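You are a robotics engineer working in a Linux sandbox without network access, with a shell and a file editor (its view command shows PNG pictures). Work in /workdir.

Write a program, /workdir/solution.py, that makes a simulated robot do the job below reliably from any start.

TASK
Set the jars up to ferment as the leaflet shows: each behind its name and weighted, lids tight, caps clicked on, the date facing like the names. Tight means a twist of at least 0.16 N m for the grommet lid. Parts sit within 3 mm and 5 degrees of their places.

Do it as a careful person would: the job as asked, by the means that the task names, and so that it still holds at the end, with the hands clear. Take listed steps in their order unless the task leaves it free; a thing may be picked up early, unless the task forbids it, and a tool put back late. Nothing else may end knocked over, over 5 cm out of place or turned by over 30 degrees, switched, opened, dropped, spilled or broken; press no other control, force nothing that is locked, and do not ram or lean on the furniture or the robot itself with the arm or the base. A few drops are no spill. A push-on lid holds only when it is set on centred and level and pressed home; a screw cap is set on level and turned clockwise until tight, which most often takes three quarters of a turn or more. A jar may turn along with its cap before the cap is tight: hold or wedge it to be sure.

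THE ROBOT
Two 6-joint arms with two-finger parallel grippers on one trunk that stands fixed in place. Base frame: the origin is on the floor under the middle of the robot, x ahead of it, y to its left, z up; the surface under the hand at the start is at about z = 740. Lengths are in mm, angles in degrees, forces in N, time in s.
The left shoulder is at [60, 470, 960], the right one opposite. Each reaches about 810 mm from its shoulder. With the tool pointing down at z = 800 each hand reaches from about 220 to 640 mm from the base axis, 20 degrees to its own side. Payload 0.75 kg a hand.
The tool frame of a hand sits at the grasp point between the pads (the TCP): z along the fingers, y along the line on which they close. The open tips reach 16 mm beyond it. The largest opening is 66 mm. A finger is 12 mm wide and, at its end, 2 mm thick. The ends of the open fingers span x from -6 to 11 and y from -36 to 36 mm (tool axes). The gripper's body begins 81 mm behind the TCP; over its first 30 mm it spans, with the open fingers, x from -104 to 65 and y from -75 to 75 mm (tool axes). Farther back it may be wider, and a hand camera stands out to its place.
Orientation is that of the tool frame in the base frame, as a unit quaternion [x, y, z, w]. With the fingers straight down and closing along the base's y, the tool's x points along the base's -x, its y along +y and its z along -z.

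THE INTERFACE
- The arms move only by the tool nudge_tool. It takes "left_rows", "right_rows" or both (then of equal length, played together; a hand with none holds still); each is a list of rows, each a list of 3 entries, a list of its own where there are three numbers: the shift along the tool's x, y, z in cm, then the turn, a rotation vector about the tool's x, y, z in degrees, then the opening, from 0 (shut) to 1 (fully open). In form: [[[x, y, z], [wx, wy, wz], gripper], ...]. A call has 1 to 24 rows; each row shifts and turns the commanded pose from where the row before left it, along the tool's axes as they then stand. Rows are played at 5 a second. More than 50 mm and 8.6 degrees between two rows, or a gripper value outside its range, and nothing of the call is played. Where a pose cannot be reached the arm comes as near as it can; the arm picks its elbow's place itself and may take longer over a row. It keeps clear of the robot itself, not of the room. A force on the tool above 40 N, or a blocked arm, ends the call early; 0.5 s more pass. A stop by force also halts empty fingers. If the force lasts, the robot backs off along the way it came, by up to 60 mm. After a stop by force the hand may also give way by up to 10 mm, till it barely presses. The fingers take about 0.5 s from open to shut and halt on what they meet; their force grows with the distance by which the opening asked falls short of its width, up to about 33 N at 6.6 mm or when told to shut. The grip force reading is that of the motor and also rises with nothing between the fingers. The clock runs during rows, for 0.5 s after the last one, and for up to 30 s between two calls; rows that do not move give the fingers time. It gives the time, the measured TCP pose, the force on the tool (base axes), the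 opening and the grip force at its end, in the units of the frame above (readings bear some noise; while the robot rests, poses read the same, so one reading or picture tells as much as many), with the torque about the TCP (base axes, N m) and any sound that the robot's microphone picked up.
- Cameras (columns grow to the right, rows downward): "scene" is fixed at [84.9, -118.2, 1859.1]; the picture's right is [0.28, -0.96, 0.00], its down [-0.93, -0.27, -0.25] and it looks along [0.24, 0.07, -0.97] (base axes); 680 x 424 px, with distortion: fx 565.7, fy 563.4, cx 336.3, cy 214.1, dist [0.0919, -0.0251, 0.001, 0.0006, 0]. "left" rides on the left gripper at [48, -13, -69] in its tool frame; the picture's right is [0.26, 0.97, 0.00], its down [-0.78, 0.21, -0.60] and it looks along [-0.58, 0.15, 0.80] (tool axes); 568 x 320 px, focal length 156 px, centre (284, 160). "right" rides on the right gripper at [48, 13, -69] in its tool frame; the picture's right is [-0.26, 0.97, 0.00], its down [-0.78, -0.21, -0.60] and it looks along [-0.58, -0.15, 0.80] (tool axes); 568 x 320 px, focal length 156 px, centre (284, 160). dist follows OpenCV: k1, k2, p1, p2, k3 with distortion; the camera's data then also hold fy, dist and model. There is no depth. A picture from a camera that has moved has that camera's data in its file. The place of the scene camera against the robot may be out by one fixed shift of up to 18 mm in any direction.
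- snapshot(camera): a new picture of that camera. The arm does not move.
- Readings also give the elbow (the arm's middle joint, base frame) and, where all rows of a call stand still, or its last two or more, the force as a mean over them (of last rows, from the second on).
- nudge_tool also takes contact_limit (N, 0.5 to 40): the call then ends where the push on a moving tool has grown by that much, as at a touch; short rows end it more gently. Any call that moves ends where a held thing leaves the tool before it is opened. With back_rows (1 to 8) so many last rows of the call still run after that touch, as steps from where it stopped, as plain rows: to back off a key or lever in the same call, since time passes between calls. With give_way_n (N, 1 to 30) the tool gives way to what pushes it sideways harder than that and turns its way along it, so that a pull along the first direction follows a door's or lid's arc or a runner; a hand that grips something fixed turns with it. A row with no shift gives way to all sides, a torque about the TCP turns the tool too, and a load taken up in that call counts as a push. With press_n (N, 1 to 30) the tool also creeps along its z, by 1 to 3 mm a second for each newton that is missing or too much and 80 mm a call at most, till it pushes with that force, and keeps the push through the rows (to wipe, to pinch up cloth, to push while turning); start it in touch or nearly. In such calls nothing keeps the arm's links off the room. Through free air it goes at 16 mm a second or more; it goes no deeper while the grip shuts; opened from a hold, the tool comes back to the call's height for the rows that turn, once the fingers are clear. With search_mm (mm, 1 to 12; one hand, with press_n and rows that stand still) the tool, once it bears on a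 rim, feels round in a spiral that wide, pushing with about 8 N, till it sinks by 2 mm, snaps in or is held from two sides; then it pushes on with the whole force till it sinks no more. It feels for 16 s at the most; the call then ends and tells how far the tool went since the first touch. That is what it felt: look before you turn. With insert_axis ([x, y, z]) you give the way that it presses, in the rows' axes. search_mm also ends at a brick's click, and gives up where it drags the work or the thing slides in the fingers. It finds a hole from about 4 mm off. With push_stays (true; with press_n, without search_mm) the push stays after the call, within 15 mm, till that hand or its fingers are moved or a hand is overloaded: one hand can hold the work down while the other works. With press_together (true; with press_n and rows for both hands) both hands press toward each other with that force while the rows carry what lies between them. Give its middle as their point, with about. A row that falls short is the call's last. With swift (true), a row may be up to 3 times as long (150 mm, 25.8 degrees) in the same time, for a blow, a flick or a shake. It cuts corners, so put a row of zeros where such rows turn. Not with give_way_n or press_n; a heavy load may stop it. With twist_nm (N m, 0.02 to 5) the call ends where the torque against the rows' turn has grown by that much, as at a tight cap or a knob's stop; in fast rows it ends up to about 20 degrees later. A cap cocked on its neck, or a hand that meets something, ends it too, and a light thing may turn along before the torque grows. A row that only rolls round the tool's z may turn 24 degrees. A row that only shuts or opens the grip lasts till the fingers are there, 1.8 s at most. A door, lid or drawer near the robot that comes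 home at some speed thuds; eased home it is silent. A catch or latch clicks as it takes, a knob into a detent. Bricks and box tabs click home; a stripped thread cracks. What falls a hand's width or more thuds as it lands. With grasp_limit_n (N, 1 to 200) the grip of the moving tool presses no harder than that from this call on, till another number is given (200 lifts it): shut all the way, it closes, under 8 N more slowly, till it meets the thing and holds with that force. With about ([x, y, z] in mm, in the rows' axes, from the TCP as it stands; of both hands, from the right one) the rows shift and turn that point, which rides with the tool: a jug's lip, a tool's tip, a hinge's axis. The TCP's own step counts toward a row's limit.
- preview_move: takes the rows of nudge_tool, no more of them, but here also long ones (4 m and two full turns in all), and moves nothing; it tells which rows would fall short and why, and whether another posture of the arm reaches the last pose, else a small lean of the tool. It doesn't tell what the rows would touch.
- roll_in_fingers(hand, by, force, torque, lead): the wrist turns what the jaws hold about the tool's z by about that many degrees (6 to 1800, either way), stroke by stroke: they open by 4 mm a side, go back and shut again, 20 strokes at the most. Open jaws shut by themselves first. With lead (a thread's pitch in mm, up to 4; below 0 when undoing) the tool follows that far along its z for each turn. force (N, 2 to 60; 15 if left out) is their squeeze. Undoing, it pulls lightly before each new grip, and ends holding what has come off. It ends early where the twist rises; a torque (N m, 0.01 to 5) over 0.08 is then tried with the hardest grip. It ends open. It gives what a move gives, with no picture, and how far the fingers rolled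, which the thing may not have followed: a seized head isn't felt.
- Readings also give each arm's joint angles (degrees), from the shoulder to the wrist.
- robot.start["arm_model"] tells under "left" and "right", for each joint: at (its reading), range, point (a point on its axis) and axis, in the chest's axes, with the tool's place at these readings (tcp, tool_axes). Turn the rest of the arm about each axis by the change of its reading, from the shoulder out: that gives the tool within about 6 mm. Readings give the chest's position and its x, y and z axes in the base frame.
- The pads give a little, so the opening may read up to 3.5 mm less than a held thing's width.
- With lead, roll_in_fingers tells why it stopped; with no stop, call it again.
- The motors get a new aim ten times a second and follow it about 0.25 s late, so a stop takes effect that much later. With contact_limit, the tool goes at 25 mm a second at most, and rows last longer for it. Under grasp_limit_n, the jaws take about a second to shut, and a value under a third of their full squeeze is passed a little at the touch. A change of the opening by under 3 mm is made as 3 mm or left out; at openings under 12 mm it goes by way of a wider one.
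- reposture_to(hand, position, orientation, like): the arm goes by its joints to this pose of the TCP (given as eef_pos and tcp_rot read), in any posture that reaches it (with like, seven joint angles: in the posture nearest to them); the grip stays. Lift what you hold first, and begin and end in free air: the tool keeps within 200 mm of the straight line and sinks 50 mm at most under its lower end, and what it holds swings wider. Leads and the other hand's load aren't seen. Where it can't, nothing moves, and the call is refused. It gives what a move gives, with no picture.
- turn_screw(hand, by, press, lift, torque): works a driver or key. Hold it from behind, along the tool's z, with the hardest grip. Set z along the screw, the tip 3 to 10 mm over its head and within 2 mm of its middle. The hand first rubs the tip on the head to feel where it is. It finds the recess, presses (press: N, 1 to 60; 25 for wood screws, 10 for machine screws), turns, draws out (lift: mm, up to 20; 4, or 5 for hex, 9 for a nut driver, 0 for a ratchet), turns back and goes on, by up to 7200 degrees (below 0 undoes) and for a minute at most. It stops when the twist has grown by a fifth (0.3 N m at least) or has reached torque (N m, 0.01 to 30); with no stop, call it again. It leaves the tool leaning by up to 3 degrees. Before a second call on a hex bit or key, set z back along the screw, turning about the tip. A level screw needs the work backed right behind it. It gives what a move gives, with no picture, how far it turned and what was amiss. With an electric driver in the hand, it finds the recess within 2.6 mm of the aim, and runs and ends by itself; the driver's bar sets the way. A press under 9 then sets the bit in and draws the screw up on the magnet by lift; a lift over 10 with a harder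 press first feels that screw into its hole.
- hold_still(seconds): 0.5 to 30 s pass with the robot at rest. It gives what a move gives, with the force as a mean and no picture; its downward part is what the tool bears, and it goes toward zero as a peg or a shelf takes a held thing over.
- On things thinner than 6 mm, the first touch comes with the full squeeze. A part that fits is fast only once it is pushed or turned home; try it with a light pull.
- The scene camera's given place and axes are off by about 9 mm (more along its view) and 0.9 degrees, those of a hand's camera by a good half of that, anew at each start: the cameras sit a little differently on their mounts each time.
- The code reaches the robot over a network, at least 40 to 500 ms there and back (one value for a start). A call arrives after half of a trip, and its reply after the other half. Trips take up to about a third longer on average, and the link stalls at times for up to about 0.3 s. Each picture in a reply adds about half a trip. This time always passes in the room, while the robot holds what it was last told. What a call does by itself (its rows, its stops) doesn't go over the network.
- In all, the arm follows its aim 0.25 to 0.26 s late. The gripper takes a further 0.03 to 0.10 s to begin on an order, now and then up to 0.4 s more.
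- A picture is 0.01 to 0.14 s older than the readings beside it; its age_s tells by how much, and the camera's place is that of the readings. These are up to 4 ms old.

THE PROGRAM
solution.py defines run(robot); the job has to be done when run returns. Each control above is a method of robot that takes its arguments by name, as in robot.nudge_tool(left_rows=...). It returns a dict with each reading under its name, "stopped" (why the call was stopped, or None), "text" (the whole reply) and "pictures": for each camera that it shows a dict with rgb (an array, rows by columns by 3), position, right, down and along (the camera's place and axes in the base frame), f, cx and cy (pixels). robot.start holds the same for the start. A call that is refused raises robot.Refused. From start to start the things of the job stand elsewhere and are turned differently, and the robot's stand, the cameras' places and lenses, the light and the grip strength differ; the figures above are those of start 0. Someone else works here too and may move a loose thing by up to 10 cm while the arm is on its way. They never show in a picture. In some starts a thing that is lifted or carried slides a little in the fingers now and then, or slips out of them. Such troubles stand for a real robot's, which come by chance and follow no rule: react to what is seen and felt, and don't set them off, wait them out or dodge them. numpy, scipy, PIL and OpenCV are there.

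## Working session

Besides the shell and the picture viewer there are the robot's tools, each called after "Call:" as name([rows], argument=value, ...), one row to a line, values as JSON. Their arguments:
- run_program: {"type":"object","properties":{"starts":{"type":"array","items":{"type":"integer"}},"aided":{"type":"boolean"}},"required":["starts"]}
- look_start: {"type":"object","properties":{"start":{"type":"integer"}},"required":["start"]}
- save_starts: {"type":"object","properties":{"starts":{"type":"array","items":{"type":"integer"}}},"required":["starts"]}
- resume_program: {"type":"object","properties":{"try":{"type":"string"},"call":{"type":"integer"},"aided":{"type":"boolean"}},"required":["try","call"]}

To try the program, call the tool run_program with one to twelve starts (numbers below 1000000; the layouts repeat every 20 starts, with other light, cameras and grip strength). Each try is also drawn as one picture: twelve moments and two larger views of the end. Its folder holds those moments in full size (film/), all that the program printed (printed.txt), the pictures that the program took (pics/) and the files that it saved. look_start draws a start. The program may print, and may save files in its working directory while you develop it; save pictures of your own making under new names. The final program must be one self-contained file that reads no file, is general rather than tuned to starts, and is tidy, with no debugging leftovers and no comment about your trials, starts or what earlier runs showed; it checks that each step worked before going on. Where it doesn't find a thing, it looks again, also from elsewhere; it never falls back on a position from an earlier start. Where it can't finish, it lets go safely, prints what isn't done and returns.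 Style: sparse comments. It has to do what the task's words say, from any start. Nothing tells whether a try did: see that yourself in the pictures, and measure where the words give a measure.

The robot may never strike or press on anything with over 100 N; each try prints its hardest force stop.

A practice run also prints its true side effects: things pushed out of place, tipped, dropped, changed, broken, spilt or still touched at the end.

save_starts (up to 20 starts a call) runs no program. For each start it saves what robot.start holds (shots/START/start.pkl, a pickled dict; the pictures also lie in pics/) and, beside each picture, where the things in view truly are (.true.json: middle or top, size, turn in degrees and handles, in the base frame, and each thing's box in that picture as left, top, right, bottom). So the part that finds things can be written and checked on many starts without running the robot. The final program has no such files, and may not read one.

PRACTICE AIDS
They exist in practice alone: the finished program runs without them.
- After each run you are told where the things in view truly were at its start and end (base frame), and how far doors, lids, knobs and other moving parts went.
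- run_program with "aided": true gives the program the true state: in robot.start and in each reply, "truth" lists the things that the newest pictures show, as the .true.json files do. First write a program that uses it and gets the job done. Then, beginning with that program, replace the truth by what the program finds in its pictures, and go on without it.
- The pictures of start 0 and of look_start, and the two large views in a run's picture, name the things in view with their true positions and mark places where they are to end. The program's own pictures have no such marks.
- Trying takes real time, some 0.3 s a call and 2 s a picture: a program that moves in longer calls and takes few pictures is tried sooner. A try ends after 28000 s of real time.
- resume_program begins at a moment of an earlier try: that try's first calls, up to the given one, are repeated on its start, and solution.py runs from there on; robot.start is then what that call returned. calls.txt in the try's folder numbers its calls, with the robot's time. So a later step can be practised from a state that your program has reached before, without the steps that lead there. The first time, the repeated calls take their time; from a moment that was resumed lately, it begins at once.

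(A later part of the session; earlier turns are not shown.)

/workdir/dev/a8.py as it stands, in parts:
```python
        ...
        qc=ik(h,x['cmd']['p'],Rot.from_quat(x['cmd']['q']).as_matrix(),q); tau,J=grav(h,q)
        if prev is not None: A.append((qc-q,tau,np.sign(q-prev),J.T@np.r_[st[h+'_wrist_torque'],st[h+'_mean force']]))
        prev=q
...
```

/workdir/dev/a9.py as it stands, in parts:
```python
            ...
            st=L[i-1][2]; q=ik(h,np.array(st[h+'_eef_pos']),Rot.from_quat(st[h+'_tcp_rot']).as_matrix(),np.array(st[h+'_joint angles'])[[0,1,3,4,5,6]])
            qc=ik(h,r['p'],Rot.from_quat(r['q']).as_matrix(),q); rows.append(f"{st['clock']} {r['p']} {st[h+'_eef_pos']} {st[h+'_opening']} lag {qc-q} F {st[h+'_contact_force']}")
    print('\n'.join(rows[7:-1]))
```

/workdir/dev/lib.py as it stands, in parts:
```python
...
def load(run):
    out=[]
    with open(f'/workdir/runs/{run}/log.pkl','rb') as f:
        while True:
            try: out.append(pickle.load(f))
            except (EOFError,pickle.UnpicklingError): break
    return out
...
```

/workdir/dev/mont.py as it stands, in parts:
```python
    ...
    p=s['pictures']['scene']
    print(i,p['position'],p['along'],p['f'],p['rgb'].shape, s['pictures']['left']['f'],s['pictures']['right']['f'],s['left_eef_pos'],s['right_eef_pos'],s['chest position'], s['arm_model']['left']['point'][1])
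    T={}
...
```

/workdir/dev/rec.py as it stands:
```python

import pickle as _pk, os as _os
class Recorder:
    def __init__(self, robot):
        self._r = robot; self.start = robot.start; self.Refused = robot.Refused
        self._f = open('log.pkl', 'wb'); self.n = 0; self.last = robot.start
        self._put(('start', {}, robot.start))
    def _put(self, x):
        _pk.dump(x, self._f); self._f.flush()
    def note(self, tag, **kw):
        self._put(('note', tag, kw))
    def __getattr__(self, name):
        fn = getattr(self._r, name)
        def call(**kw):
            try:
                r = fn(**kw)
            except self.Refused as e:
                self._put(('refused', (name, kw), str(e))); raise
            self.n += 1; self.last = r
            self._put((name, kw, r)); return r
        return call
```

View /workdir/view/t.png

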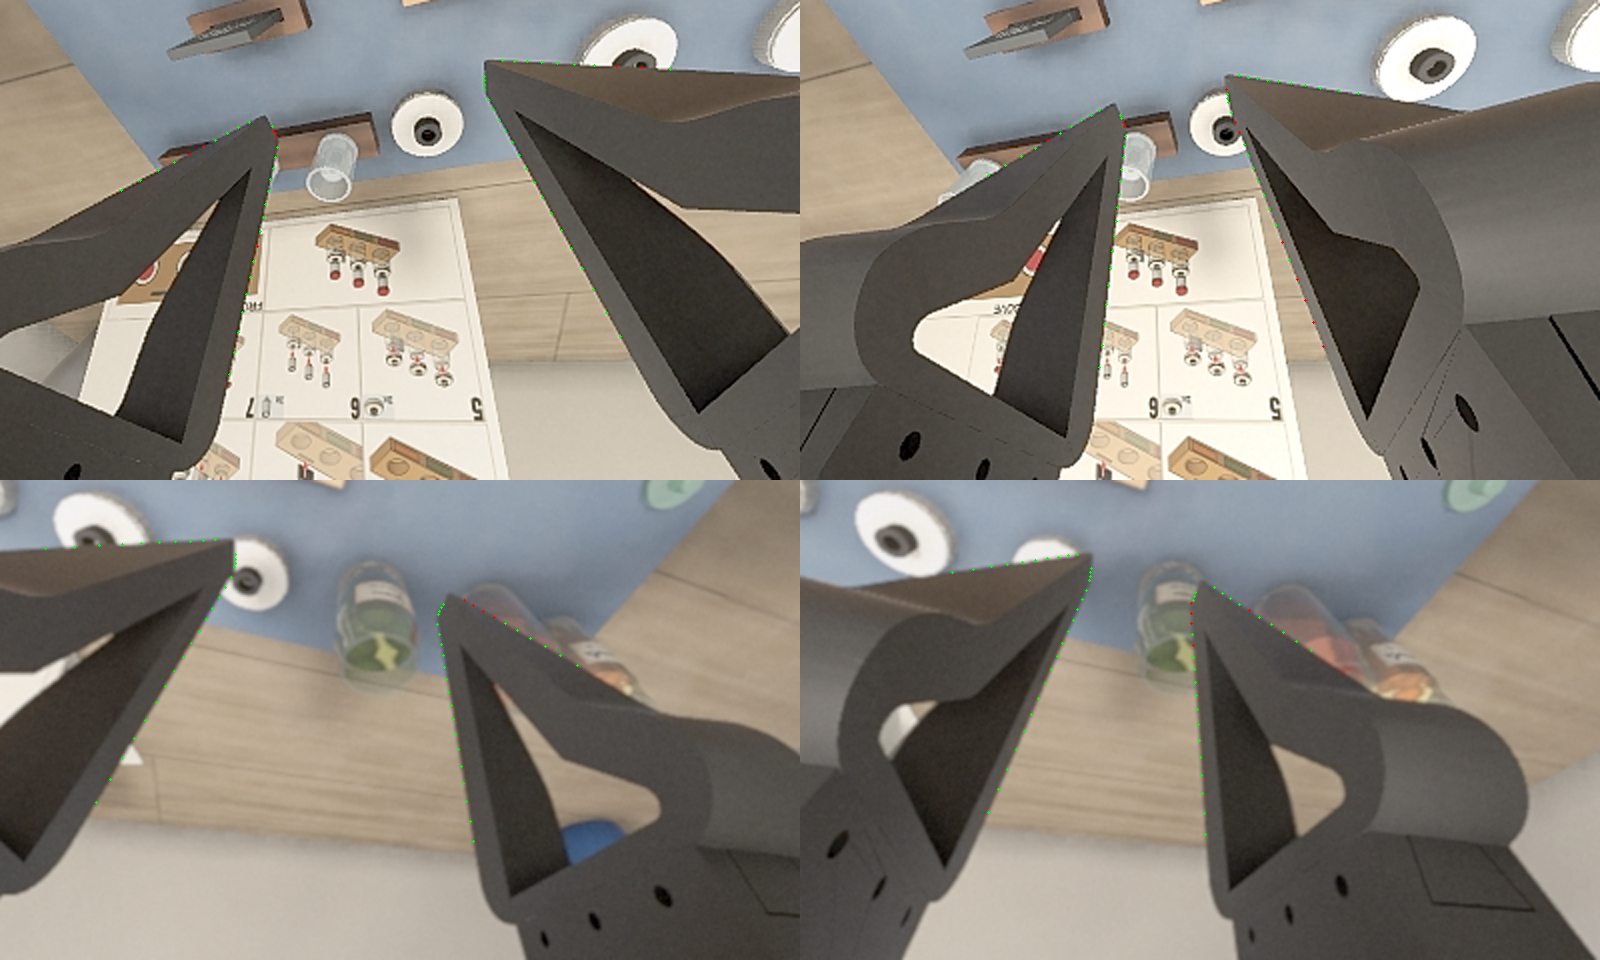

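```bash
cd /workdir; mkdir -p src
cat > src/a_head.py <<'E'
"""Sets up the fermenting set in the leaflet's order: slate, jars, weights, lids, airlocks, caps."""
from dataclasses import dataclass, field

import cv2
import numpy as np
from scipy.ndimage import map_coordinates
from scipy.optimize import least_squares, minimize
from scipy.spatial.transform import Rotation

X, Y, Z = np.eye(3)


class Trouble(Exception):
    """A step did not work."""


def turn(degrees):
    return cv2.Rodrigues(np.radians(np.asarray(degrees, float)))[0]


def turn_of(matrix):
    return Rotation.from_matrix(matrix).as_rotvec(degrees=True)


def norm(v):
    return float(np.linalg.norm(v))


def unit(v):
    return v / (np.linalg.norm(v, axis=-1, keepdims=True) + 1e-12)


def wrap(degrees):
    return (degrees + 180) % 360 - 180


def heading(v):
    return float(np.degrees(np.arctan2(v[1], v[0])))


def at_height(p, z):
    return np.array([p[0], p[1], z], float)


@dataclass
class Pose:
    p: np.ndarray
    R: np.ndarray = field(default_factory=lambda: np.eye(3))

    def __matmul__(self, other):
        if isinstance(other, Pose):
            return Pose(self.p + self.R @ other.p, self.R @ other.R)
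        return self.p + np.asarray(other, float) @ self.R.T

    def inv(self):
        return Pose(-self.R.T @ self.p, self.R.T)

    def shifted(self, by):
        return Pose(self.p + by, self.R)

    def towards(self, other, part):
        return Pose(self.p + part * (other.p - self.p), turn(part * turn_of(other.R @ self.R.T)) @ self.R)

    @property
    def yaw(self):
        return heading(np.cross(self.R[:, 1], Z))

    @property
    def tilt(self):
        return float(np.degrees(np.arccos(np.clip(abs(self.R[2, 2]), 0, 1))))


def pointing(yaw, lean=0.0):
    """Tool axes: fingers down, the camera looking towards `yaw`, the fingers leaning that way."""
    return turn(yaw * Z) @ turn((180 - lean) * Y)


E
cat > src/b_arm.py <<'E'
UPPER_ARM, FOREARM, HAND = np.array([60.0, 0, 300]), 300.0, 199.7
LOWEST = np.array([-172, -100, 22, -172, 8, -172])
HIGHEST = np.array([172, 67, 174, 172, 122, 172])
SAG = np.array([0, -0.135, -0.19, -0.8, -0.8, 0])  # degrees per N m
FRICTION = np.array([0.25, 0.5, 0.5, 0.12, 0.2, 0.4])  # degrees
MOUNTS = {"left": Pose(np.array([47.8, -12.5, -69.3]), turn([-31.15, -24.0, 72.4])),
          "right": Pose(np.array([47.9, 12.5, -70.0]), turn([-25.7, -33.37, 100.8]))}
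OFFSET, BASE, MOUNT_TURN, MOUNT_SHIFT, LENS, FLEX = (slice(*s) for s in
                                                     ((0, 6), (6, 9), (9, 12), (12, 15), (15, 18), (18, 20)))
SPREAD = np.repeat([3, 4, 0.6, 6, 0.5, 0.04], [6, 3, 3, 3, 3, 2])
WIDEST = 66.0


class Arm:
    """One arm. Poses are true ones; `errors` holds how they differ from the motors' readings."""

    def __init__(self, robot, name):
        self.robot, self.name = robot, name
        self.side = 1 if name == "left" else -1
        self.shoulder = np.add(robot.start["chest position"], robot.start["arm_model"][name]["point"][1])
        self.errors = np.zeros(len(SPREAD))
        self.grip = WIDEST
        self.trim = np.zeros(6)
        self.read(robot.start)
        self.command = self.q.copy()

    def chain(self, q):
        s = self.side
        upper = turn(-s * q[0] * Z) @ turn(q[1] * Y)
        fore = upper @ turn((q[2] - 90) * Y)
        rolled = fore @ turn(-s * q[3] * X)
        hand = rolled @ turn(q[4] * Y) @ turn(-s * q[5] * X) @ turn(90 * Y)
        elbow = self.shoulder + upper @ UPPER_ARM
        wrist = elbow + FOREARM * fore[:, 0]
        axes = np.array([-s * Z, upper[:, 1], upper[:, 1], -s * fore[:, 0], rolled[:, 1], -s * hand[:, 2]])
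        points = np.array([self.shoulder, self.shoulder, elbow, wrist, wrist, wrist])
        return Pose(wrist + HAND * hand[:, 2], hand), axes, points

    def solve(self, pose):
        w = pose.p - HAND * pose.R[:, 2] - self.shoulder
        a, b, d = norm(UPPER_ARM), FOREARM, norm(w)
        crank = np.degrees(np.arctan2(UPPER_ARM[0], UPPER_ARM[2]))
        at_shoulder, at_elbow = np.degrees(np.arccos(np.clip(
            [(a * a + d * d - b * b) / (2 * a * d), (a * a + b * b - d * d) / (2 * a * b)], -1, 1)))
        lift = np.degrees(np.arctan2(np.hypot(w[0], w[1]), w[2])) - at_shoulder - crank
        bend = 180 - at_elbow + crank
        m = (turn(heading(w) * Z) @ turn((lift + bend - 90) * Y)).T @ pose.R @ turn(-90 * Y)
        wrist = np.degrees([np.arctan2(m[1, 0], -m[2, 0]), np.arccos(np.clip(m[0, 0], -1, 1)),
                            np.arctan2(m[0, 1], m[0, 2])])
        return np.array([-self.side * heading(w), lift, bend, -self.side * wrist[0], wrist[1], -self.side * wrist[2]])

    def gravity(self, q):
        tool, axes, points = self.chain(q)
        shoulder, elbow, wrist = points[1:4]
        torque = np.zeros(6)
        for joints, mass, centre in ((2, 0.8, (shoulder + elbow) / 2), (3, 0.75, (elbow + wrist) / 2),
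                                     (5, 0.9, wrist + 0.45 * (tool.p - wrist))):
            arm = centre - points[:joints]
            torque[:joints] += 9.81e-3 * mass * (arm[:, 0] * axes[:joints, 1] - arm[:, 1] * axes[:joints, 0])
        return torque

    def offsets(self, q, errors):
        off = errors[OFFSET].copy()
        off[1:3] += errors[FLEX] * (self.gravity(q)[1:3] - [8, 3.7])
        return off

    def tool_at(self, q, errors=None):
        errors = self.errors if errors is None else errors
        return self.chain(q + self.offsets(q, errors))[0].shifted(errors[BASE])

    def joints_for(self, pose):
        q = self.solve(pose.shifted(-self.errors[BASE]))
        return q - self.offsets(q, self.errors)

    def mount(self, errors=None):
        errors = self.errors if errors is None else errors
        nominal = MOUNTS[self.name]
        return Pose(nominal.p + errors[MOUNT_SHIFT], turn(errors[MOUNT_TURN]) @ nominal.R)

    def reaches(self, pose, spare=0.0):
        q = self.joints_for(pose)
        return bool(np.all(q > LOWEST + spare) and np.all(q < HIGHEST - spare))

    @property
    def tool(self):
        return self.tool_at(self.q)

    def read(self, reply):
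        def get(key):
            return reply[f"{self.name}_{key}"]
        self.q = self.solve(Pose(np.array(get("eef_pos")), Rotation.from_quat(get("tcp_rot")).as_matrix()))
        self.opening = get("opening")
        self.force = np.array(reply.get(f"{self.name}_mean force", get("contact_force")))
        self.torque = np.array(get("wrist_torque"))
        self.reply = reply
        return reply

    def play(self, commands, **options):
        """Plays joint commands as rows of nudge_tool."""
        for first in range(0, len(commands), 24):
            rows, pose = [], self.chain(self.command)[0]
            for self.command in commands[first:first + 24]:
                goal = self.chain(self.command)[0]
                step, pose = pose.inv() @ goal, goal
                rows.append([(step.p / 10).tolist(), turn_of(step.R).tolist(), self.grip / WIDEST])
            reply = self.read(self.robot.nudge_tool(**{self.name + "_rows": rows}, **options))
            if reply["stopped"]:
                break
        return reply


E
cat > dev/e3.py <<'E'
def run(robot):
    robot=Recorder(robot); rng=np.random.default_rng(0)
    a=Arm(robot,'right'); l=Arm(robot,'left')
    robot.reposture_to(hand='left',position=[300,400,1000],orientation=[0,1,0,0])
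    P=Pose(np.array([330,-30,900.]),pointing(50))
    a.read(robot.reposture_to(hand='right',position=P.p.tolist(),orientation=Rotation.from_matrix(P.R).as_quat().tolist()))
    q0=a.solve(P); a.command=q0.copy()
    B=np.array([.4,.55,-.65,.2,.35,.55])
    dirs=[rng.choice([-1,1],6) for i in range(3)]; dirs+=[-d for d in dirs]
    def dec(A,n,hold=1): return [q0+B*A*(-1)**k*(1-k/n) for k in range(n) for _ in range(hold)]+[q0]
    pats={'none':[], 'a1.5n8':dec(1.5,8),'a2.5n8':dec(2.5,8),'a4n8':dec(4,8),'a2.5n14':dec(2.5,14),'a1.5n6h2':dec(1.5,6,2),'a2n8h2':dec(2,8,2),
       'same':[q0-B*[2,2,-2,3,3,2]]*2+[q0-B*[2,2,-2,3,3,2]*s for s in(.66,.33,0)]}
    for k,p in pats.items():
        Q=[];T=[];F=[]
        for d in dirs:
            a.play([q0+d*1.3]*2+[q0+d*.6,q0,q0]+p); Q.append(a.q-q0); T.append(a.tool.p); F.append(a.force)
        print(k,'mean',np.mean(Q,0).round(2),'sd',np.std(Q,0).round(2),'tcp',np.std(T,0).round(2),'F',np.std(F,0).round(1),flush=True)
E
cat src/a_head.py src/b_arm.py dev/e3.py dev/rec.py > solution.py; python3 - <<'E'
import pickle,numpy as np
exec(open('solution.py').read())
class R: start=pickle.load(open('shots/0/start.pkl','rb'))
for h in('left','right'):
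    a=Arm(R,h); print(a.q,R.start[h+'_joint angles'],a.tool.p,a.gravity(a.q))
    q=np.array([30,20,80,25,50,-70.]); print(a.solve(a.chain(q)[0]))
print(Pose(X,pointing(30,20)).yaw,Pose(X,pointing(30,20)).tilt,pointing(0,20)[:,2])
E
```

```text
[39.44412666  3.30195743 81.68644632  0.12251609 96.24503136 39.22696028] [39.4, 3.4, 0.0, 81.6, 0.1, 96.3, 39.2] [ 346.9  233.6 1082.6] [ 0.00000000e+00  5.27302585e+00  3.72090085e+00 -1.68005652e-03
 -1.70787951e-02  0.00000000e+00]
[ 30.  20.  80.  25.  50. -70.]
[6.26153555e+01 3.09275795e+01 4.45677534e+01 8.25453880e-02
 1.05838579e+02 6.22931864e+01] [62.6, 31.1, 0.0, 44.2, 0.1, 106.0, 62.1] [ 285.9  -33.4 1062. ] [ 0.00000000e+00  7.75008922e+00  3.61425783e+00 -1.06462139e-03
 -1.84698083e-02  0.00000000e+00]
[ 30.  20.  80.  25.  50. -70.]
29.999999999999996 20.00000000000001 [ 0.34202014  0.         -0.93969262]
```

Call:
run_program(starts=[0,4])

```text
start 0: the program ran to its end; ended at 174 s after 50 calls; force stops 0; side effects: none; picture: runs/006_start0/film.png
truly, at the start (base frame, mm): chili jar middle [435.0, 335.0, 804.0], turned -90.0 degrees; glass weight middle [290.0, 420.0, 765.0], turned -90.0 degrees; airlock middle [455.0, -170.0, 791.0], turned -90.0 degrees; mustard green jar middle [435.0, 245.0, 804.0], turned -90.0 degrees; glass weight middle [290.0, 340.0, 765.0], turned -90.0 degrees; airlock middle [455.0, -240.0, 791.0], turned -90.0 degrees; carrot jar middle [435.0, 425.0, 804.0], turned -90.0 degrees; glass weight middle [290.0, 260.0, 765.0], turned -90.0 degrees; airlock middle [455.0, -310.0, 791.0], turned -90.0 degrees; date slate middle [350.0, -205.0, 789.0], turned -90.0 degrees; grommet lid middle [432.0, 149.0, 767.0], turned -7.0 degrees; dust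 cap middle [255.0, -170.0, 760.0], turned -90.0 degrees; grommet lid middle [431.0, 39.0, 767.0], turned 125.0 degrees; dust cap middle [255.0, -245.0, 760.0], turned -90.0 degrees; grommet lid middle [454.0, -97.0, 767.0], turned -113.0 degrees; dust cap middle [252.0, -350.0, 760.0], turned 67.0 degrees
truly, at the end (base frame, mm): chili jar middle [435.0, 335.0, 804.0], turned -90.0 degrees; glass weight middle [290.0, 420.0, 765.0], turned -90.0 degrees; airlock middle [455.0, -170.0, 791.0], turned -90.0 degrees; mustard green jar middle [435.0, 245.0, 804.0], turned -90.0 degrees; glass weight middle [290.0, 340.0, 765.0], turned -90.0 degrees; airlock middle [455.0, -240.0, 791.0], turned -90.0 degrees; carrot jar middle [435.0, 425.0, 804.0], turned -90.0 degrees; glass weight middle [290.0, 260.0, 765.0], turned -90.0 degrees; airlock middle [455.0, -310.0, 791.0], turned -90.0 degrees; date slate middle [350.0, -205.0, 789.0], turned -90.0 degrees; grommet lid middle [432.0, 149.0, 767.0], turned -7.0 degrees; dust cap middle [255.0, -170.0, 760.0], turned -90.0 degrees; grommet lid middle [431.0, 39.0, 767.0], turned 125.0 degrees; dust cap middle [255.0, -245.0, 760.0], turned -90.0 degrees; grommet lid middle [454.0, -97.0, 767.0], turned -113.0 degrees; dust cap middle [252.0, -350.0, 760.0], turned 67.0 degrees
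none mean [ 0.    1.01  1.19 -0.01 -0.41 -0.08] sd [0.21 0.43 0.59 0.17 0.37 0.38] tcp [2.56 1.66 6.  ] F [0.8 1.3 1.3]
a1.5n8 mean [ 0.11  1.17  0.76 -0.02 -0.09  0.06] sd [0.06 0.31 0.14 0.07 0.2  0.12] tcp [0.53 0.72 3.24] F [1.2 1.6 0.6]
a2.5n8 mean [ 0.04  1.32  0.7  -0.02 -0.03 -0.08] sd [0.08 0.15 0.21 0.05 0.21 0.18] tcp [0.83 0.96 1.56] F [0.8 1.6 0.8]
a4n8 mean [-0.06  1.45  0.55  0.04  0.15 -0.13] sd [0.13 0.26 0.37 0.09 0.3  0.12] tcp [1.31 0.8  0.93] F [0.8 0.5 0.5]
a2.5n14 mean [-0.08  1.47  0.37  0.03  0.01 -0.16] sd [0.07 0.1  0.2  0.07 0.2  0.11] tcp [0.17 0.87 1.31] F [1.5 1.7 0.5]
a1.5n6h2 mean [-0.1   1.5   0.23  0.07  0.14 -0.2 ] sd [0.04 0.21 0.22 0.1  0.11 0.03] tcp [0.58 0.66 1.55] F [1.1 1.8 0.6]
a2n8h2 mean [-0.09  1.53  0.08 -0.03  0.19 -0.31] sd [0.11 0.13 0.36 0.09 0.18 0.19] tcp [0.87 1.32 1.33] F [1.3 1.1 0.4]
same mean [-0.38  1.41 -0.81 -0.01  0.16 -0.71] sd [0.06 0.31 0.28 0.09 0.18 0.11] tcp [0.5  0.54 1.68] F [0.3 0.5 0.4]

start 4: the program ran to its end; ended at 191 s after 50 calls; force stops 0; side effects: none; picture: runs/006_start4/film.png
truly, at the start (base frame, mm): chili jar middle [535.0, 235.0, 804.0], turned -90.0 degrees; glass weight middle [390.0, 320.0, 765.0], turned -90.0 degrees; airlock middle [555.0, -270.0, 791.0], turned -90.0 degrees; mustard green jar middle [532.0, 128.0, 804.0], turned 71.0 degrees; glass weight middle [390.0, 240.0, 765.0], turned -90.0 degrees; airlock middle [555.0, -340.0, 791.0], turned -90.0 degrees; carrot jar middle [535.0, 325.0, 804.0], turned -90.0 degrees; glass weight middle [390.0, 160.0, 765.0], turned -90.0 degrees; airlock middle [555.0, -410.0, 791.0], turned -90.0 degrees; date slate middle [450.0, -305.0, 789.0], turned -90.0 degrees; grommet lid middle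 [545.0, 50.0, 767.0], turned -90.0 degrees; dust cap middle [364.0, -282.0, 760.0], turned -18.0 degrees; grommet lid middle [545.0, -50.0, 767.0], turned -90.0 degrees; dust cap middle [355.0, -345.0, 760.0], turned -90.0 degrees; grommet lid middle [545.0, -150.0, 767.0], turned -90.0 degrees; dust cap middle [355.0, -420.0, 760.0], turned -90.0 degrees
truly, at the end (base frame, mm): chili jar middle [535.0, 235.0, 804.0], turned -90.0 degrees; glass weight middle [390.0, 320.0, 765.0], turned -90.0 degrees; airlock middle [555.0, -270.0, 791.0], turned -90.0 degrees; mustard green jar middle [532.0, 128.0, 804.0], turned 71.0 degrees; glass weight middle [390.0, 240.0, 765.0], turned -90.0 degrees; airlock middle [555.0, -340.0, 791.0], turned -90.0 degrees; carrot jar middle [535.0, 325.0, 804.0], turned -90.0 degrees; glass weight middle [390.0, 160.0, 765.0], turned -90.0 degrees; airlock middle [555.0, -410.0, 791.0], turned -90.0 degrees; date slate middle [450.0, -305.0, 789.0], turned -90.0 degrees; grommet lid middle [545.0, 50.0, 767.0], turned -90.0 degrees; dust cap middle [364.0, -282.0, 760.0], turned -18.0 degrees; grommet lid middle [545.0, -50.0, 767.0], turned -90.0 degrees; dust cap middle [355.0, -345.0, 760.0], turned -90.0 degrees; grommet lid middle [545.0, -150.0, 767.0], turned -90.0 degrees; dust cap middle [355.0, -420.0, 760.0], turned -90.0 degrees
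none mean [-0.05  1.14  0.53  0.02  0.13 -0.09] sd [0.36 0.49 0.33 0.1  0.25 0.34] tcp [3.49 0.49 5.75] F [0.7 1.2 1.2]
a1.5n8 mean [ 0.07  1.27  0.37 -0.03  0.12 -0.  ] sd [0.06 0.42 0.17 0.03 0.1  0.08] tcp [0.99 0.78 3.94] F [1.2 2.2 0.8]
a2.5n8 mean [ 0.07  1.38  0.52 -0.01 -0.09 -0.02] sd [0.04 0.18 0.17 0.07 0.17 0.11] tcp [0.38 0.54 1.43] F [0.6 0.6 0.3]
a4n8 mean [ 0.01  1.51  0.48 -0.03  0.11 -0.01] sd [0.1  0.29 0.34 0.17 0.08 0.09] tcp [1.45 0.6  1.39] F [1.7 1.7 0.5]
a2.5n14 mean [-0.01  1.46  0.52  0.11  0.03 -0.19] sd [0.06 0.26 0.28 0.13 0.17 0.09] tcp [0.55 0.59 1.31] F [1.3 1.7 0.3]
a1.5n6h2 mean [-0.05  1.44  0.57  0.01  0.03 -0.23] sd [0.08 0.09 0.25 0.05 0.1  0.13] tcp [0.87 0.88 1.54] F [0.9 1.5 0.4]
a2n8h2 mean [-0.11  1.61  0.18  0.12  0.03 -0.28] sd [0.05 0.12 0.23 0.1  0.19 0.05] tcp [0.47 0.79 2.13] F [1.1 1.4 0.7]
same mean [-0.43  1.31 -0.13  0.1  -0.09 -0.59] sd [0.02 0.18 0.18 0.09 0.18 0.11] tcp [0.22 0.29 1.48] F [0.8 0.9 0.5]
```

```bash
cd /workdir; python3 - <<'E'
s=open('src/b_arm.py').read()
s=s.replace('''        self.trim = np.zeros(6)
        self.read(robot.start)
        self.command = self.q.copy()
''','''        self.trim, self.drag = np.zeros(6), np.zeros(6)
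        self.sightings = []
        self.read(robot.start)
        self.aim, self.command = self.q.copy(), self.q.copy()
''')
s=s.rstrip()+'''

    def follow(self, path, rest=0, **options):
        """Follows joint values, one a row, allowing for the joints' sag and friction."""
        commands = []
        for q in path:
            self.drag = np.clip(self.drag + 5 * (q - self.aim), -FRICTION, FRICTION)
            self.aim = q
            commands.append(q + SAG * self.gravity(q) + self.drag + self.trim)
            last = commands[-2] if len(commands) > 1 else self.command
            step = self.chain(last)[0].inv() @ self.chain(commands[-1])[0]
            parts = int(max(norm(step.p) / 46, norm(turn_of(step.R)) / 8.2)) + 1
            commands[-1:] = np.linspace(last, commands[-1], parts + 1)[1:]
        reply = self.play(commands + commands[-1:] * rest, **options)
        if reply["stopped"]:
            self.resume()
        return reply

    def resume(self):
        """Takes up the command again after the robot has changed it by itself."""
        self.aim, self.drag = self.q.copy(), np.zeros(6)
        self.command = self.q + SAG * self.gravity(self.q) + self.trim

    def line(self, start, goal, speed):
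        rows = int(max(norm(goal.p - start.p) * 5 / speed, norm(turn_of(goal.R @ start.R.T)) / 6.5)) + 1
        return [self.joints_for(start.towards(goal, k / rows)) for k in range(1, rows + 1)]

    @property
    def goal(self):
        return self.tool_at(self.aim)

    def move(self, *goals, speed=190, rest=0, **options):
        path, start = [], self.goal
        for goal in goals:
            path += self.line(start, goal, speed)
            start = goal
        return self.follow(path, rest, **options)

    def fingers(self, opening, rest=2, **options):
        self.grip = float(np.clip(opening, 0, WIDEST))
        return self.play([self.command] * (1 + rest), **options)

    def settle(self, goal, within=0.6, point=np.zeros(3), tries=6):
        """Comes down on `goal` again and again, till `point` of the tool is over its place."""
        q = self.joints_for(goal)
        way = np.sign(self.joints_for(goal.shifted(-Z)) - q + [0.01, 0, 0.02, 0.01, 0, 0.01])
        for k in range(tries):
            self.follow([q - way * FRICTION * part for part in (1.2, 1.2, 0.8, 0.4, 0)])
            miss = self.tool @ point - goal @ point
            self.trim += np.clip((0.9 if k == 0 else 0.6) * (q - self.q), -1.5, 1.5)
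            if norm(miss[:2]) < within and abs(miss[2]) < 2 and norm(turn_of(self.tool.R @ goal.R.T)) < 1:
                break
        return miss

    def look(self):
        picture = self.robot.snapshot(camera=self.name)["pictures"][self.name]
        axes = Rotation.from_matrix(np.array([picture[k] for k in ("right", "down", "along")]).T).as_matrix()
        camera = Pose(np.array(picture["position"], float), axes)
        self.sightings.append((self.chain(self.q)[0].inv() @ camera).p)
        given = Pose(np.median(self.sightings, axis=0), MOUNTS[self.name].R)
        return View(self, picture, self.solve(camera @ given.inv()), self.opening)


'''
open('src/b_arm.py','w').write(s)
E
cat > src/c_view.py <<'E'
MAT_Z, CADDY_Z = 754.0, 790.0
POCKETS = np.array([[0, 100.0, 0], [0, 0, 0], [0, -100, 0]])
SLOT = np.array([45.0, -50, 0])
FINGER = np.array([[5.3, 0, 16.8], [-1.5, 0, 16.8], [-23.9, 6.2, -46], [17.6, 22.8, -30], [8.5, 2.2, 16]])
KNUCKLE = np.array([[17, 2, -14], [29, 5, -36], [33, 7, -52], [33, 38, -52], [28, 36, -36], [-24, 6, -62],
                    [-24, 40, -62]])


@dataclass
class Outline:
    """Points on edges, the edges' directions there, and which side is the outer one."""
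    points: np.ndarray
    along: np.ndarray
    out: np.ndarray

    def __add__(self, other):
        return Outline(*(np.vstack([getattr(self, k), getattr(other, k)]) for k in ("points", "along", "out")))

    def __getitem__(self, keep):
        return Outline(self.points[keep], self.along[keep], self.out[keep])

    def moved(self, pose):
        return Outline(pose @ self.points, self.along @ pose.R.T, self.out @ pose.R.T)

    def flipped(self):
        return Outline(self.points, self.along, -self.out)


NOTHING = Outline(*np.zeros((3, 0, 3)))


def segment(a, b, out, count, margin=0.08):
    a, b = np.array(a, float), np.array(b, float)
    points = a + np.linspace(margin, 1 - margin, count)[:, None] * (b - a)
    return Outline(points, np.tile(unit(b - a), (count, 1)), np.tile(unit(np.array(out, float)), (count, 1)))


def circle(radius, centre, count=36):
    angles = np.arange(count) * 2 * np.pi / count
    out = np.stack([np.cos(angles), np.sin(angles), 0 * angles], axis=1)
    return Outline(radius * out + centre, np.cross(Z, out), out)


def rectangle(centre, half_x, half_y, count_x, count_y, margin=0.08):
    return sum((segment(centre + s * a - b, centre + s * a + b, s * a, count, margin) for s in (1, -1)
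                for a, b, count in ((half_x * X, half_y * Y, count_y), (half_y * Y, half_x * X, count_x))), NOTHING)


def finger_outline(opening):
    outline = NOTHING
    for side in (1, -1):
        near, far, root, back, tip = (FINGER + opening / 2 * Y) * [1, side, 1]
        middle = (near + far + root + back) / 4
        outline += segment(near, far, Z - side * Y, 4, 0.2)
        outline += segment(far, root, (far + root) / 2 - middle, 16, 0.05)
        outline += segment(tip, tip + 0.85 * (back - tip), (tip + back) / 2 - middle, 10, 0.1)
    return outline


CADDY_BORDER = rectangle(8 * X, 52, 150, 12, 30)
CADDY_TOP = sum((circle(29, pocket).flipped() for pocket in POCKETS), CADDY_BORDER)
SLOT_RIM = rectangle(SLOT, 3.4, 25.6, 2, 8, 0.15).flipped()


def sample(image, uv):
    return map_coordinates(image, [uv[..., 1], uv[..., 0]], order=1, mode="nearest")


def blur(image, sigma):
    return cv2.GaussianBlur(np.asarray(image, np.float32), (0, 0), sigma)


class View:
    """A picture of a hand's camera."""

    def __init__(self, arm, picture, q, opening):
        self.arm, self.q, self.opening = arm, q, opening
        self.rgb = np.asarray(picture["rgb"], np.float32)
        self.lens = np.array([picture["f"], picture["cx"] - 0.5, picture["cy"] - 0.5])
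        self.log = np.log(blur(self.rgb, 0.6) + 12)
        self.update()

    def update(self):
        self.tool = self.arm.tool_at(self.q)
        self.camera = self.tool @ self.arm.mount()
        self.hidden = np.zeros(self.rgb.shape[:2], np.uint8)
        for side in (1, -1):
            for part in (FINGER, np.vstack([FINGER[2:4], KNUCKLE])):
                self.cover(self.hidden, self.tool @ ((part + self.opening / 2 * Y) * [1, side, 1]))
        self.hidden = cv2.dilate(self.hidden, np.ones((5, 5)))
        self.hidden[[0, 1, -2, -1]] = self.hidden[:, [0, 1, -2, -1]] = 1

    def project(self, points, camera=None, errors=None):
        camera = camera or self.camera
        lens = self.lens + (self.arm.errors if errors is None else errors)[LENS]
        local = (points - camera.p) @ camera.R
        return lens[0] * local[..., :2] / np.maximum(local[..., 2:], 3) + lens[1:]

    def cover(self, mask, points):
        hull = cv2.convexHull(np.clip(self.project(points), -3000, 3000).round().astype(np.int32))
        cv2.fillConvexPoly(mask, hull, 1)
        return mask

    def trace(self, outline, camera=None):
        """Where an outline lies in the picture, and its outward normals there."""
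        uv = self.project(outline.points, camera)
        along = unit(self.project(outline.points + 0.1 * outline.along, camera) - uv)
        normal = along[..., ::-1] * [1, -1]
        out = self.project(outline.points + 0.1 * outline.out, camera) - uv
        return uv, normal * np.sign(np.sum(normal * out, axis=-1, keepdims=True))

    def edges(self, image, outline, reach, least, camera=None, hidden=None):
        """The strongest drop of `image` across each point of the outline, within `reach` pixels."""
        uv, normal = self.trace(outline, camera)
        steps = np.arange(-reach - 1.5, reach + 1.51, 0.25)
        probes = uv[:, None] + steps[None, :, None] * normal[:, None]
        profile = sample(image, probes)
        drop = profile[:, :-8] - profile[:, 8:]
        best = drop.argmax(axis=1)
        inner = np.clip(best, 2, drop.shape[1] - 3)
        before, peak, after = (drop[np.arange(len(uv)), inner + k] for k in (-2, 0, 2))
        offset = steps[inner + 4] + 0.25 * (before - after) / np.minimum(before - 2 * peak + after, -1e-9)
        covered = sample((self.hidden if hidden is None else hidden).astype(np.float32), probes).max(axis=1) > 0
        return uv + offset[:, None] * normal, normal, (best == inner) & (peak > least) & ~covered, ~covered

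    def warmth(self):
        """+1 on wood, -1 on the blue mat, 0 where the fingers are."""
        warm = self.log[..., 0] - self.log[..., 2]
        return np.clip((warm - 0.1) / 0.25, -1, 1) * (1 - self.hidden)


def caddy_pose(values):
    return Pose(at_height(values, CADDY_Z), turn(values[2] * Z))


def spot_caddy(view):
    """Rough x, y and yaw of the caddy: a long wooden top with the mat all round it."""
    cell, corner = 4, np.array([50, -550])
    x, y = np.meshgrid(*(c + cell * np.arange(n) for c, n in zip(corner, (170, 275))), indexing="ij")
    plan = sample(view.warmth(), view.project(np.stack([x, y, 0 * x + CADDY_Z], axis=-1))).astype(np.float32)
    found = []
    for yaw in range(-30, 31, 4):
        u, v = np.meshgrid(*[cell * np.arange(-48, 49)] * 2, indexing="ij")
        local = np.stack([u, v, 0 * u], axis=-1) @ turn(yaw * Z) - 8 * X
        depth = np.maximum(abs(local[..., 0]) - 52, abs(local[..., 1]) - 150)
        inside, around = depth < -4, (depth > 4) & (depth < 32)
        score = cv2.filter2D(plan, -1, (inside / inside.sum() - around / around.sum()).astype(np.float32),
                             borderType=cv2.BORDER_CONSTANT)
        k = np.unravel_index(score.argmax(), score.shape)
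        found.append((score[k], x[k], y[k], yaw))
    score, *values = max(found)
    return np.array(values, float) if score > 0.9 else None


def nudged(camera, by):
    return Pose(camera.p + 3 * by[3:], turn(by[:3]) @ camera.R)


def match_caddy(view, caddy):
    """The caddy's edges in a view whose camera is known only roughly."""
    top = CADDY_TOP.moved(caddy)
    wood = view.warmth() > 0.5
    if wood.sum() < 500:
        return None
    red = view.log[..., 0]
    under = view.cover(np.zeros_like(view.hidden), caddy @ CADDY_BORDER.points) > 0
    level = np.percentile(red[wood & under] if (wood & under).sum() > 200 else red[wood], 70)
    bright = ((wood & (red > level - 0.2)) - 0.5) * (1 - view.hidden)
    by = np.zeros(6)
    for sigma, depth in ((6, 12), (3, 6), (1.5, 3)):
        smooth = blur(bright, sigma) * (1 - view.hidden)

        def misfit(v):
            inner, outer = (sample(smooth, view.project(top.points + s * depth * top.out, nudged(view.camera, v)))
                            for s in (-1, 1))
            return np.sum(outer - inner) + 0.05 * v @ v
        by = minimize(misfit, by, method="Powell", options=dict(xtol=0.05, ftol=1e-3)).x
    top = (CADDY_TOP + SLOT_RIM).moved(caddy)
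    for reach in (5, 3, 2):
        uv, normal, good, free = view.edges(view.rgb[..., 0] ** 1.5, top, reach, 250, nudged(view.camera, by))

        def misses(v):
            return np.sum((view.project(top.points, nudged(view.camera, v)) - uv) * normal, axis=1)[good]
        by = least_squares(lambda v: np.r_[misses(v), 0.01 * v], by, loss="soft_l1", f_scale=0.3).x
    if good.sum() < 60 or good.sum() < 0.7 * free.sum() or np.median(abs(misses(by))) > 0.4:
        return None
    return (CADDY_TOP + SLOT_RIM).points[good], uv[good], normal[good]


def match_fingers(arm, views):
    """Finds the camera's place on its mount roughly, from the dark fingers."""
    outline = finger_outline(views[0].opening)
    light = np.max([view.log.max(axis=2) for view in views], axis=0)
    light = np.clip(light, *np.percentile(light, [15, 45]))
    nominal, shift = MOUNTS[arm.name], np.zeros(3)
    for sigma in (9, 5, 2.5, 1.2):
        smooth = blur(light, sigma)

        def misfit(v):
            uv, normal = views[0].trace(outline, nominal.shifted(v))
            return np.mean(sample(smooth, uv - sigma * normal) - sample(smooth, uv + sigma * normal)) + 1e-5 * v @ v
        shift = minimize(misfit, shift, method="Powell", options=dict(xtol=0.05, ftol=1e-4)).x
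    arm.errors[MOUNT_SHIFT] = shift


def calibrate(arm, views, matches, caddy, caddy_spread):
    """Fits the arm's errors, and the caddy's x, y and yaw, to the edges of the caddy and the fingers."""
    count = len(SPREAD)
    values, fingers = np.r_[arm.errors, caddy], []
    for view in views:
        outline = finger_outline(view.opening)
        uv, normal, good, _ = view.edges(-blur(view.rgb.max(axis=2), 0.6), outline, 3, 20, arm.mount(), 0 * view.hidden)
        fingers.append((outline.points[good], uv[good], normal[good]))

    def misses(v):
        errors, mount = v[:count], arm.mount(v[:count])
        parts = []
        for view, match, (points, uv, normal) in zip(views, matches, fingers):
            parts.append(np.sum((view.project(points, mount, errors) - uv) * normal, axis=1) / 0.5)
            if match:
                points, uv, normal = match
                seen = view.project(caddy_pose(v[count:]) @ points, arm.tool_at(view.q, errors) @ mount, errors)
                parts.append(np.sum((seen - uv) * normal, axis=1) / 0.4)
        return np.concatenate(parts)

    def with_priors(v):
        return np.r_[misses(v), v[:count] / SPREAD, (v[count:] - caddy) / caddy_spread]
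    values = least_squares(with_priors, values).x
    values = least_squares(with_priors, values, loss="soft_l1").x
    arm.errors = values[:count]
    for view in views:
        view.update()
    return values[count:], float(np.median(abs(misses(values))))


E
cat > src/e_job.py <<'E'
class Job:
    def __init__(self, robot):
        self.robot = robot
        self.arms = [Arm(robot, "left"), Arm(robot, "right")]
        self.left, self.right = self.arms
        self.caddy = None
        self.views = []

    def park(self, arm):
        place = Pose(arm.shoulder + [250, 20 * arm.side, 50], pointing(0))
        if norm(arm.goal.p - place.p) > 30:
            arm.move(Pose(at_height(arm.goal.p, max(arm.goal.p[2], 990)), arm.goal.R), place, speed=230)

    def calibration_poses(self, arm, caddy):
        for turned, lean, distance, along in ((0, 10, 190, 20), (-45, 20, 125, 60), (55, 0, 135, 80),
                                              (10, -15, 130, 70), (85, 20, 150, 30), (0, 30, 140, -30)):
            for nearer in range(0, 200, 20):
                target = caddy @ [8, arm.side * (along + nearer), 0]
                axes = pointing(heading(target - arm.shoulder) + arm.side * turned, lean)
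                pose = Pose(target - axes @ [25, 0, distance], axes)
                if arm.reaches(pose, 6):
                    yield pose
                    break

    def calibrate(self, arm):
        known = self.caddy is not None
        views, matches = [], []
        for x, y in ((330, 110), (400, 150), (270, 80), (330, 250)):
            arm.move(Pose(np.array([x, arm.side * y, 1030.0]), pointing(0)), rest=1)
            view = arm.look()
            match_fingers(arm, [view])
            view.update()
            rough = spot_caddy(view)
            match = rough is not None and match_caddy(view, caddy_pose(rough))
            if match:
                break
        else:
            raise Trouble("the caddy was not found")
        views, matches = [view], [match]
        values = self.caddy_values if known else rough
        spread = np.full(3, 0.01) if known else np.array([40, 40, 8])
        values, _ = calibrate(arm, views, matches, values, spread)
        for pose in self.calibration_poses(arm, caddy_pose(values)):
            arm.move(pose, rest=1)
            views.append(arm.look())
            matches.append(match_caddy(views[-1], caddy_pose(values)))
            match_fingers(arm, views)
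            values, miss = calibrate(arm, views, matches, values, spread)
        print(arm.name, [m and len(m[0]) for m in matches], values.round(1), round(miss, 2), arm.errors.round(2))
        self.caddy_values, self.caddy = values, caddy_pose(values)
        self.views += views
E
cat > dev/e4.py <<'E'

def run(robot):
    np.set_printoptions(precision=2,suppress=True,linewidth=200)
    robot=Recorder(robot); job=Job(robot)
    T=robot.start['truth']; sl=[t for t in T if t['name']=='date slate'][0]['centre']; D=np.array([sl[0]-350,sl[1]+205,0])
    job.caddy_values=np.array([300+D[0],50+D[1],0.]); job.caddy=caddy_pose(job.caddy_values)
    def P(name,k=0): return np.array(sorted([t['centre'] for t in T if name in t['name']],key=lambda c:-c[1])[k])
    def tour(arm,items):
        for name,k,zs in items:
            c=P(name,k); yaw=heading(c-arm.shoulder) if name!='slate' else 0
            for back,z,lean in zs:
                R=pointing(yaw,lean); g=Pose(at_height(c,z)-back*turn(yaw*Z)[:,0],R)
                if not arm.reaches(g): print('no reach',name); continue
                if (back,z,lean)==zs[0]: arm.move(Pose(at_height(arm.goal.p,930),arm.goal.R),Pose(at_height(g.p,930),R),g)
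                else: arm.move(g)
                t0=arm.reply['clock']; m=arm.settle(g); print(name,m,round(arm.reply['clock']-t0,1),arm.trim); v=arm.look()
                robot.note('view',name=name,c=c,arm=arm.name,errors=arm.errors.copy(),q=v.q,opening=v.opening)
    job.park(job.right); job.calibrate(job.left)
    tour(job.left,[('carrot',0,[(-10,900,0),(0,875,0),(70,860,40)]),('chili',0,[(-10,900,0),(0,875,0)]),('green',0,[(-10,900,0),(0,875,0),(70,860,40)]),('weight',1,[(0,830,0),(0,790,0),(10,790,35)]),('lid',0,[(0,830,0),(0,795,0),(30,810,35)])])
    job.park(job.left); job.calibrate(job.right)
    tour(job.right,[('slate',0,[(0,880,0),(0,845,0)]),('airlock',2,[(0,880,0),(0,845,0),(10,830,40)]),('cap',1,[(0,830,0),(0,805,0)])])
    job.park(job.right)
E
cat src/[a-e]_*.py dev/e4.py dev/rec.py > solution.py
```

```text
(no output)
```

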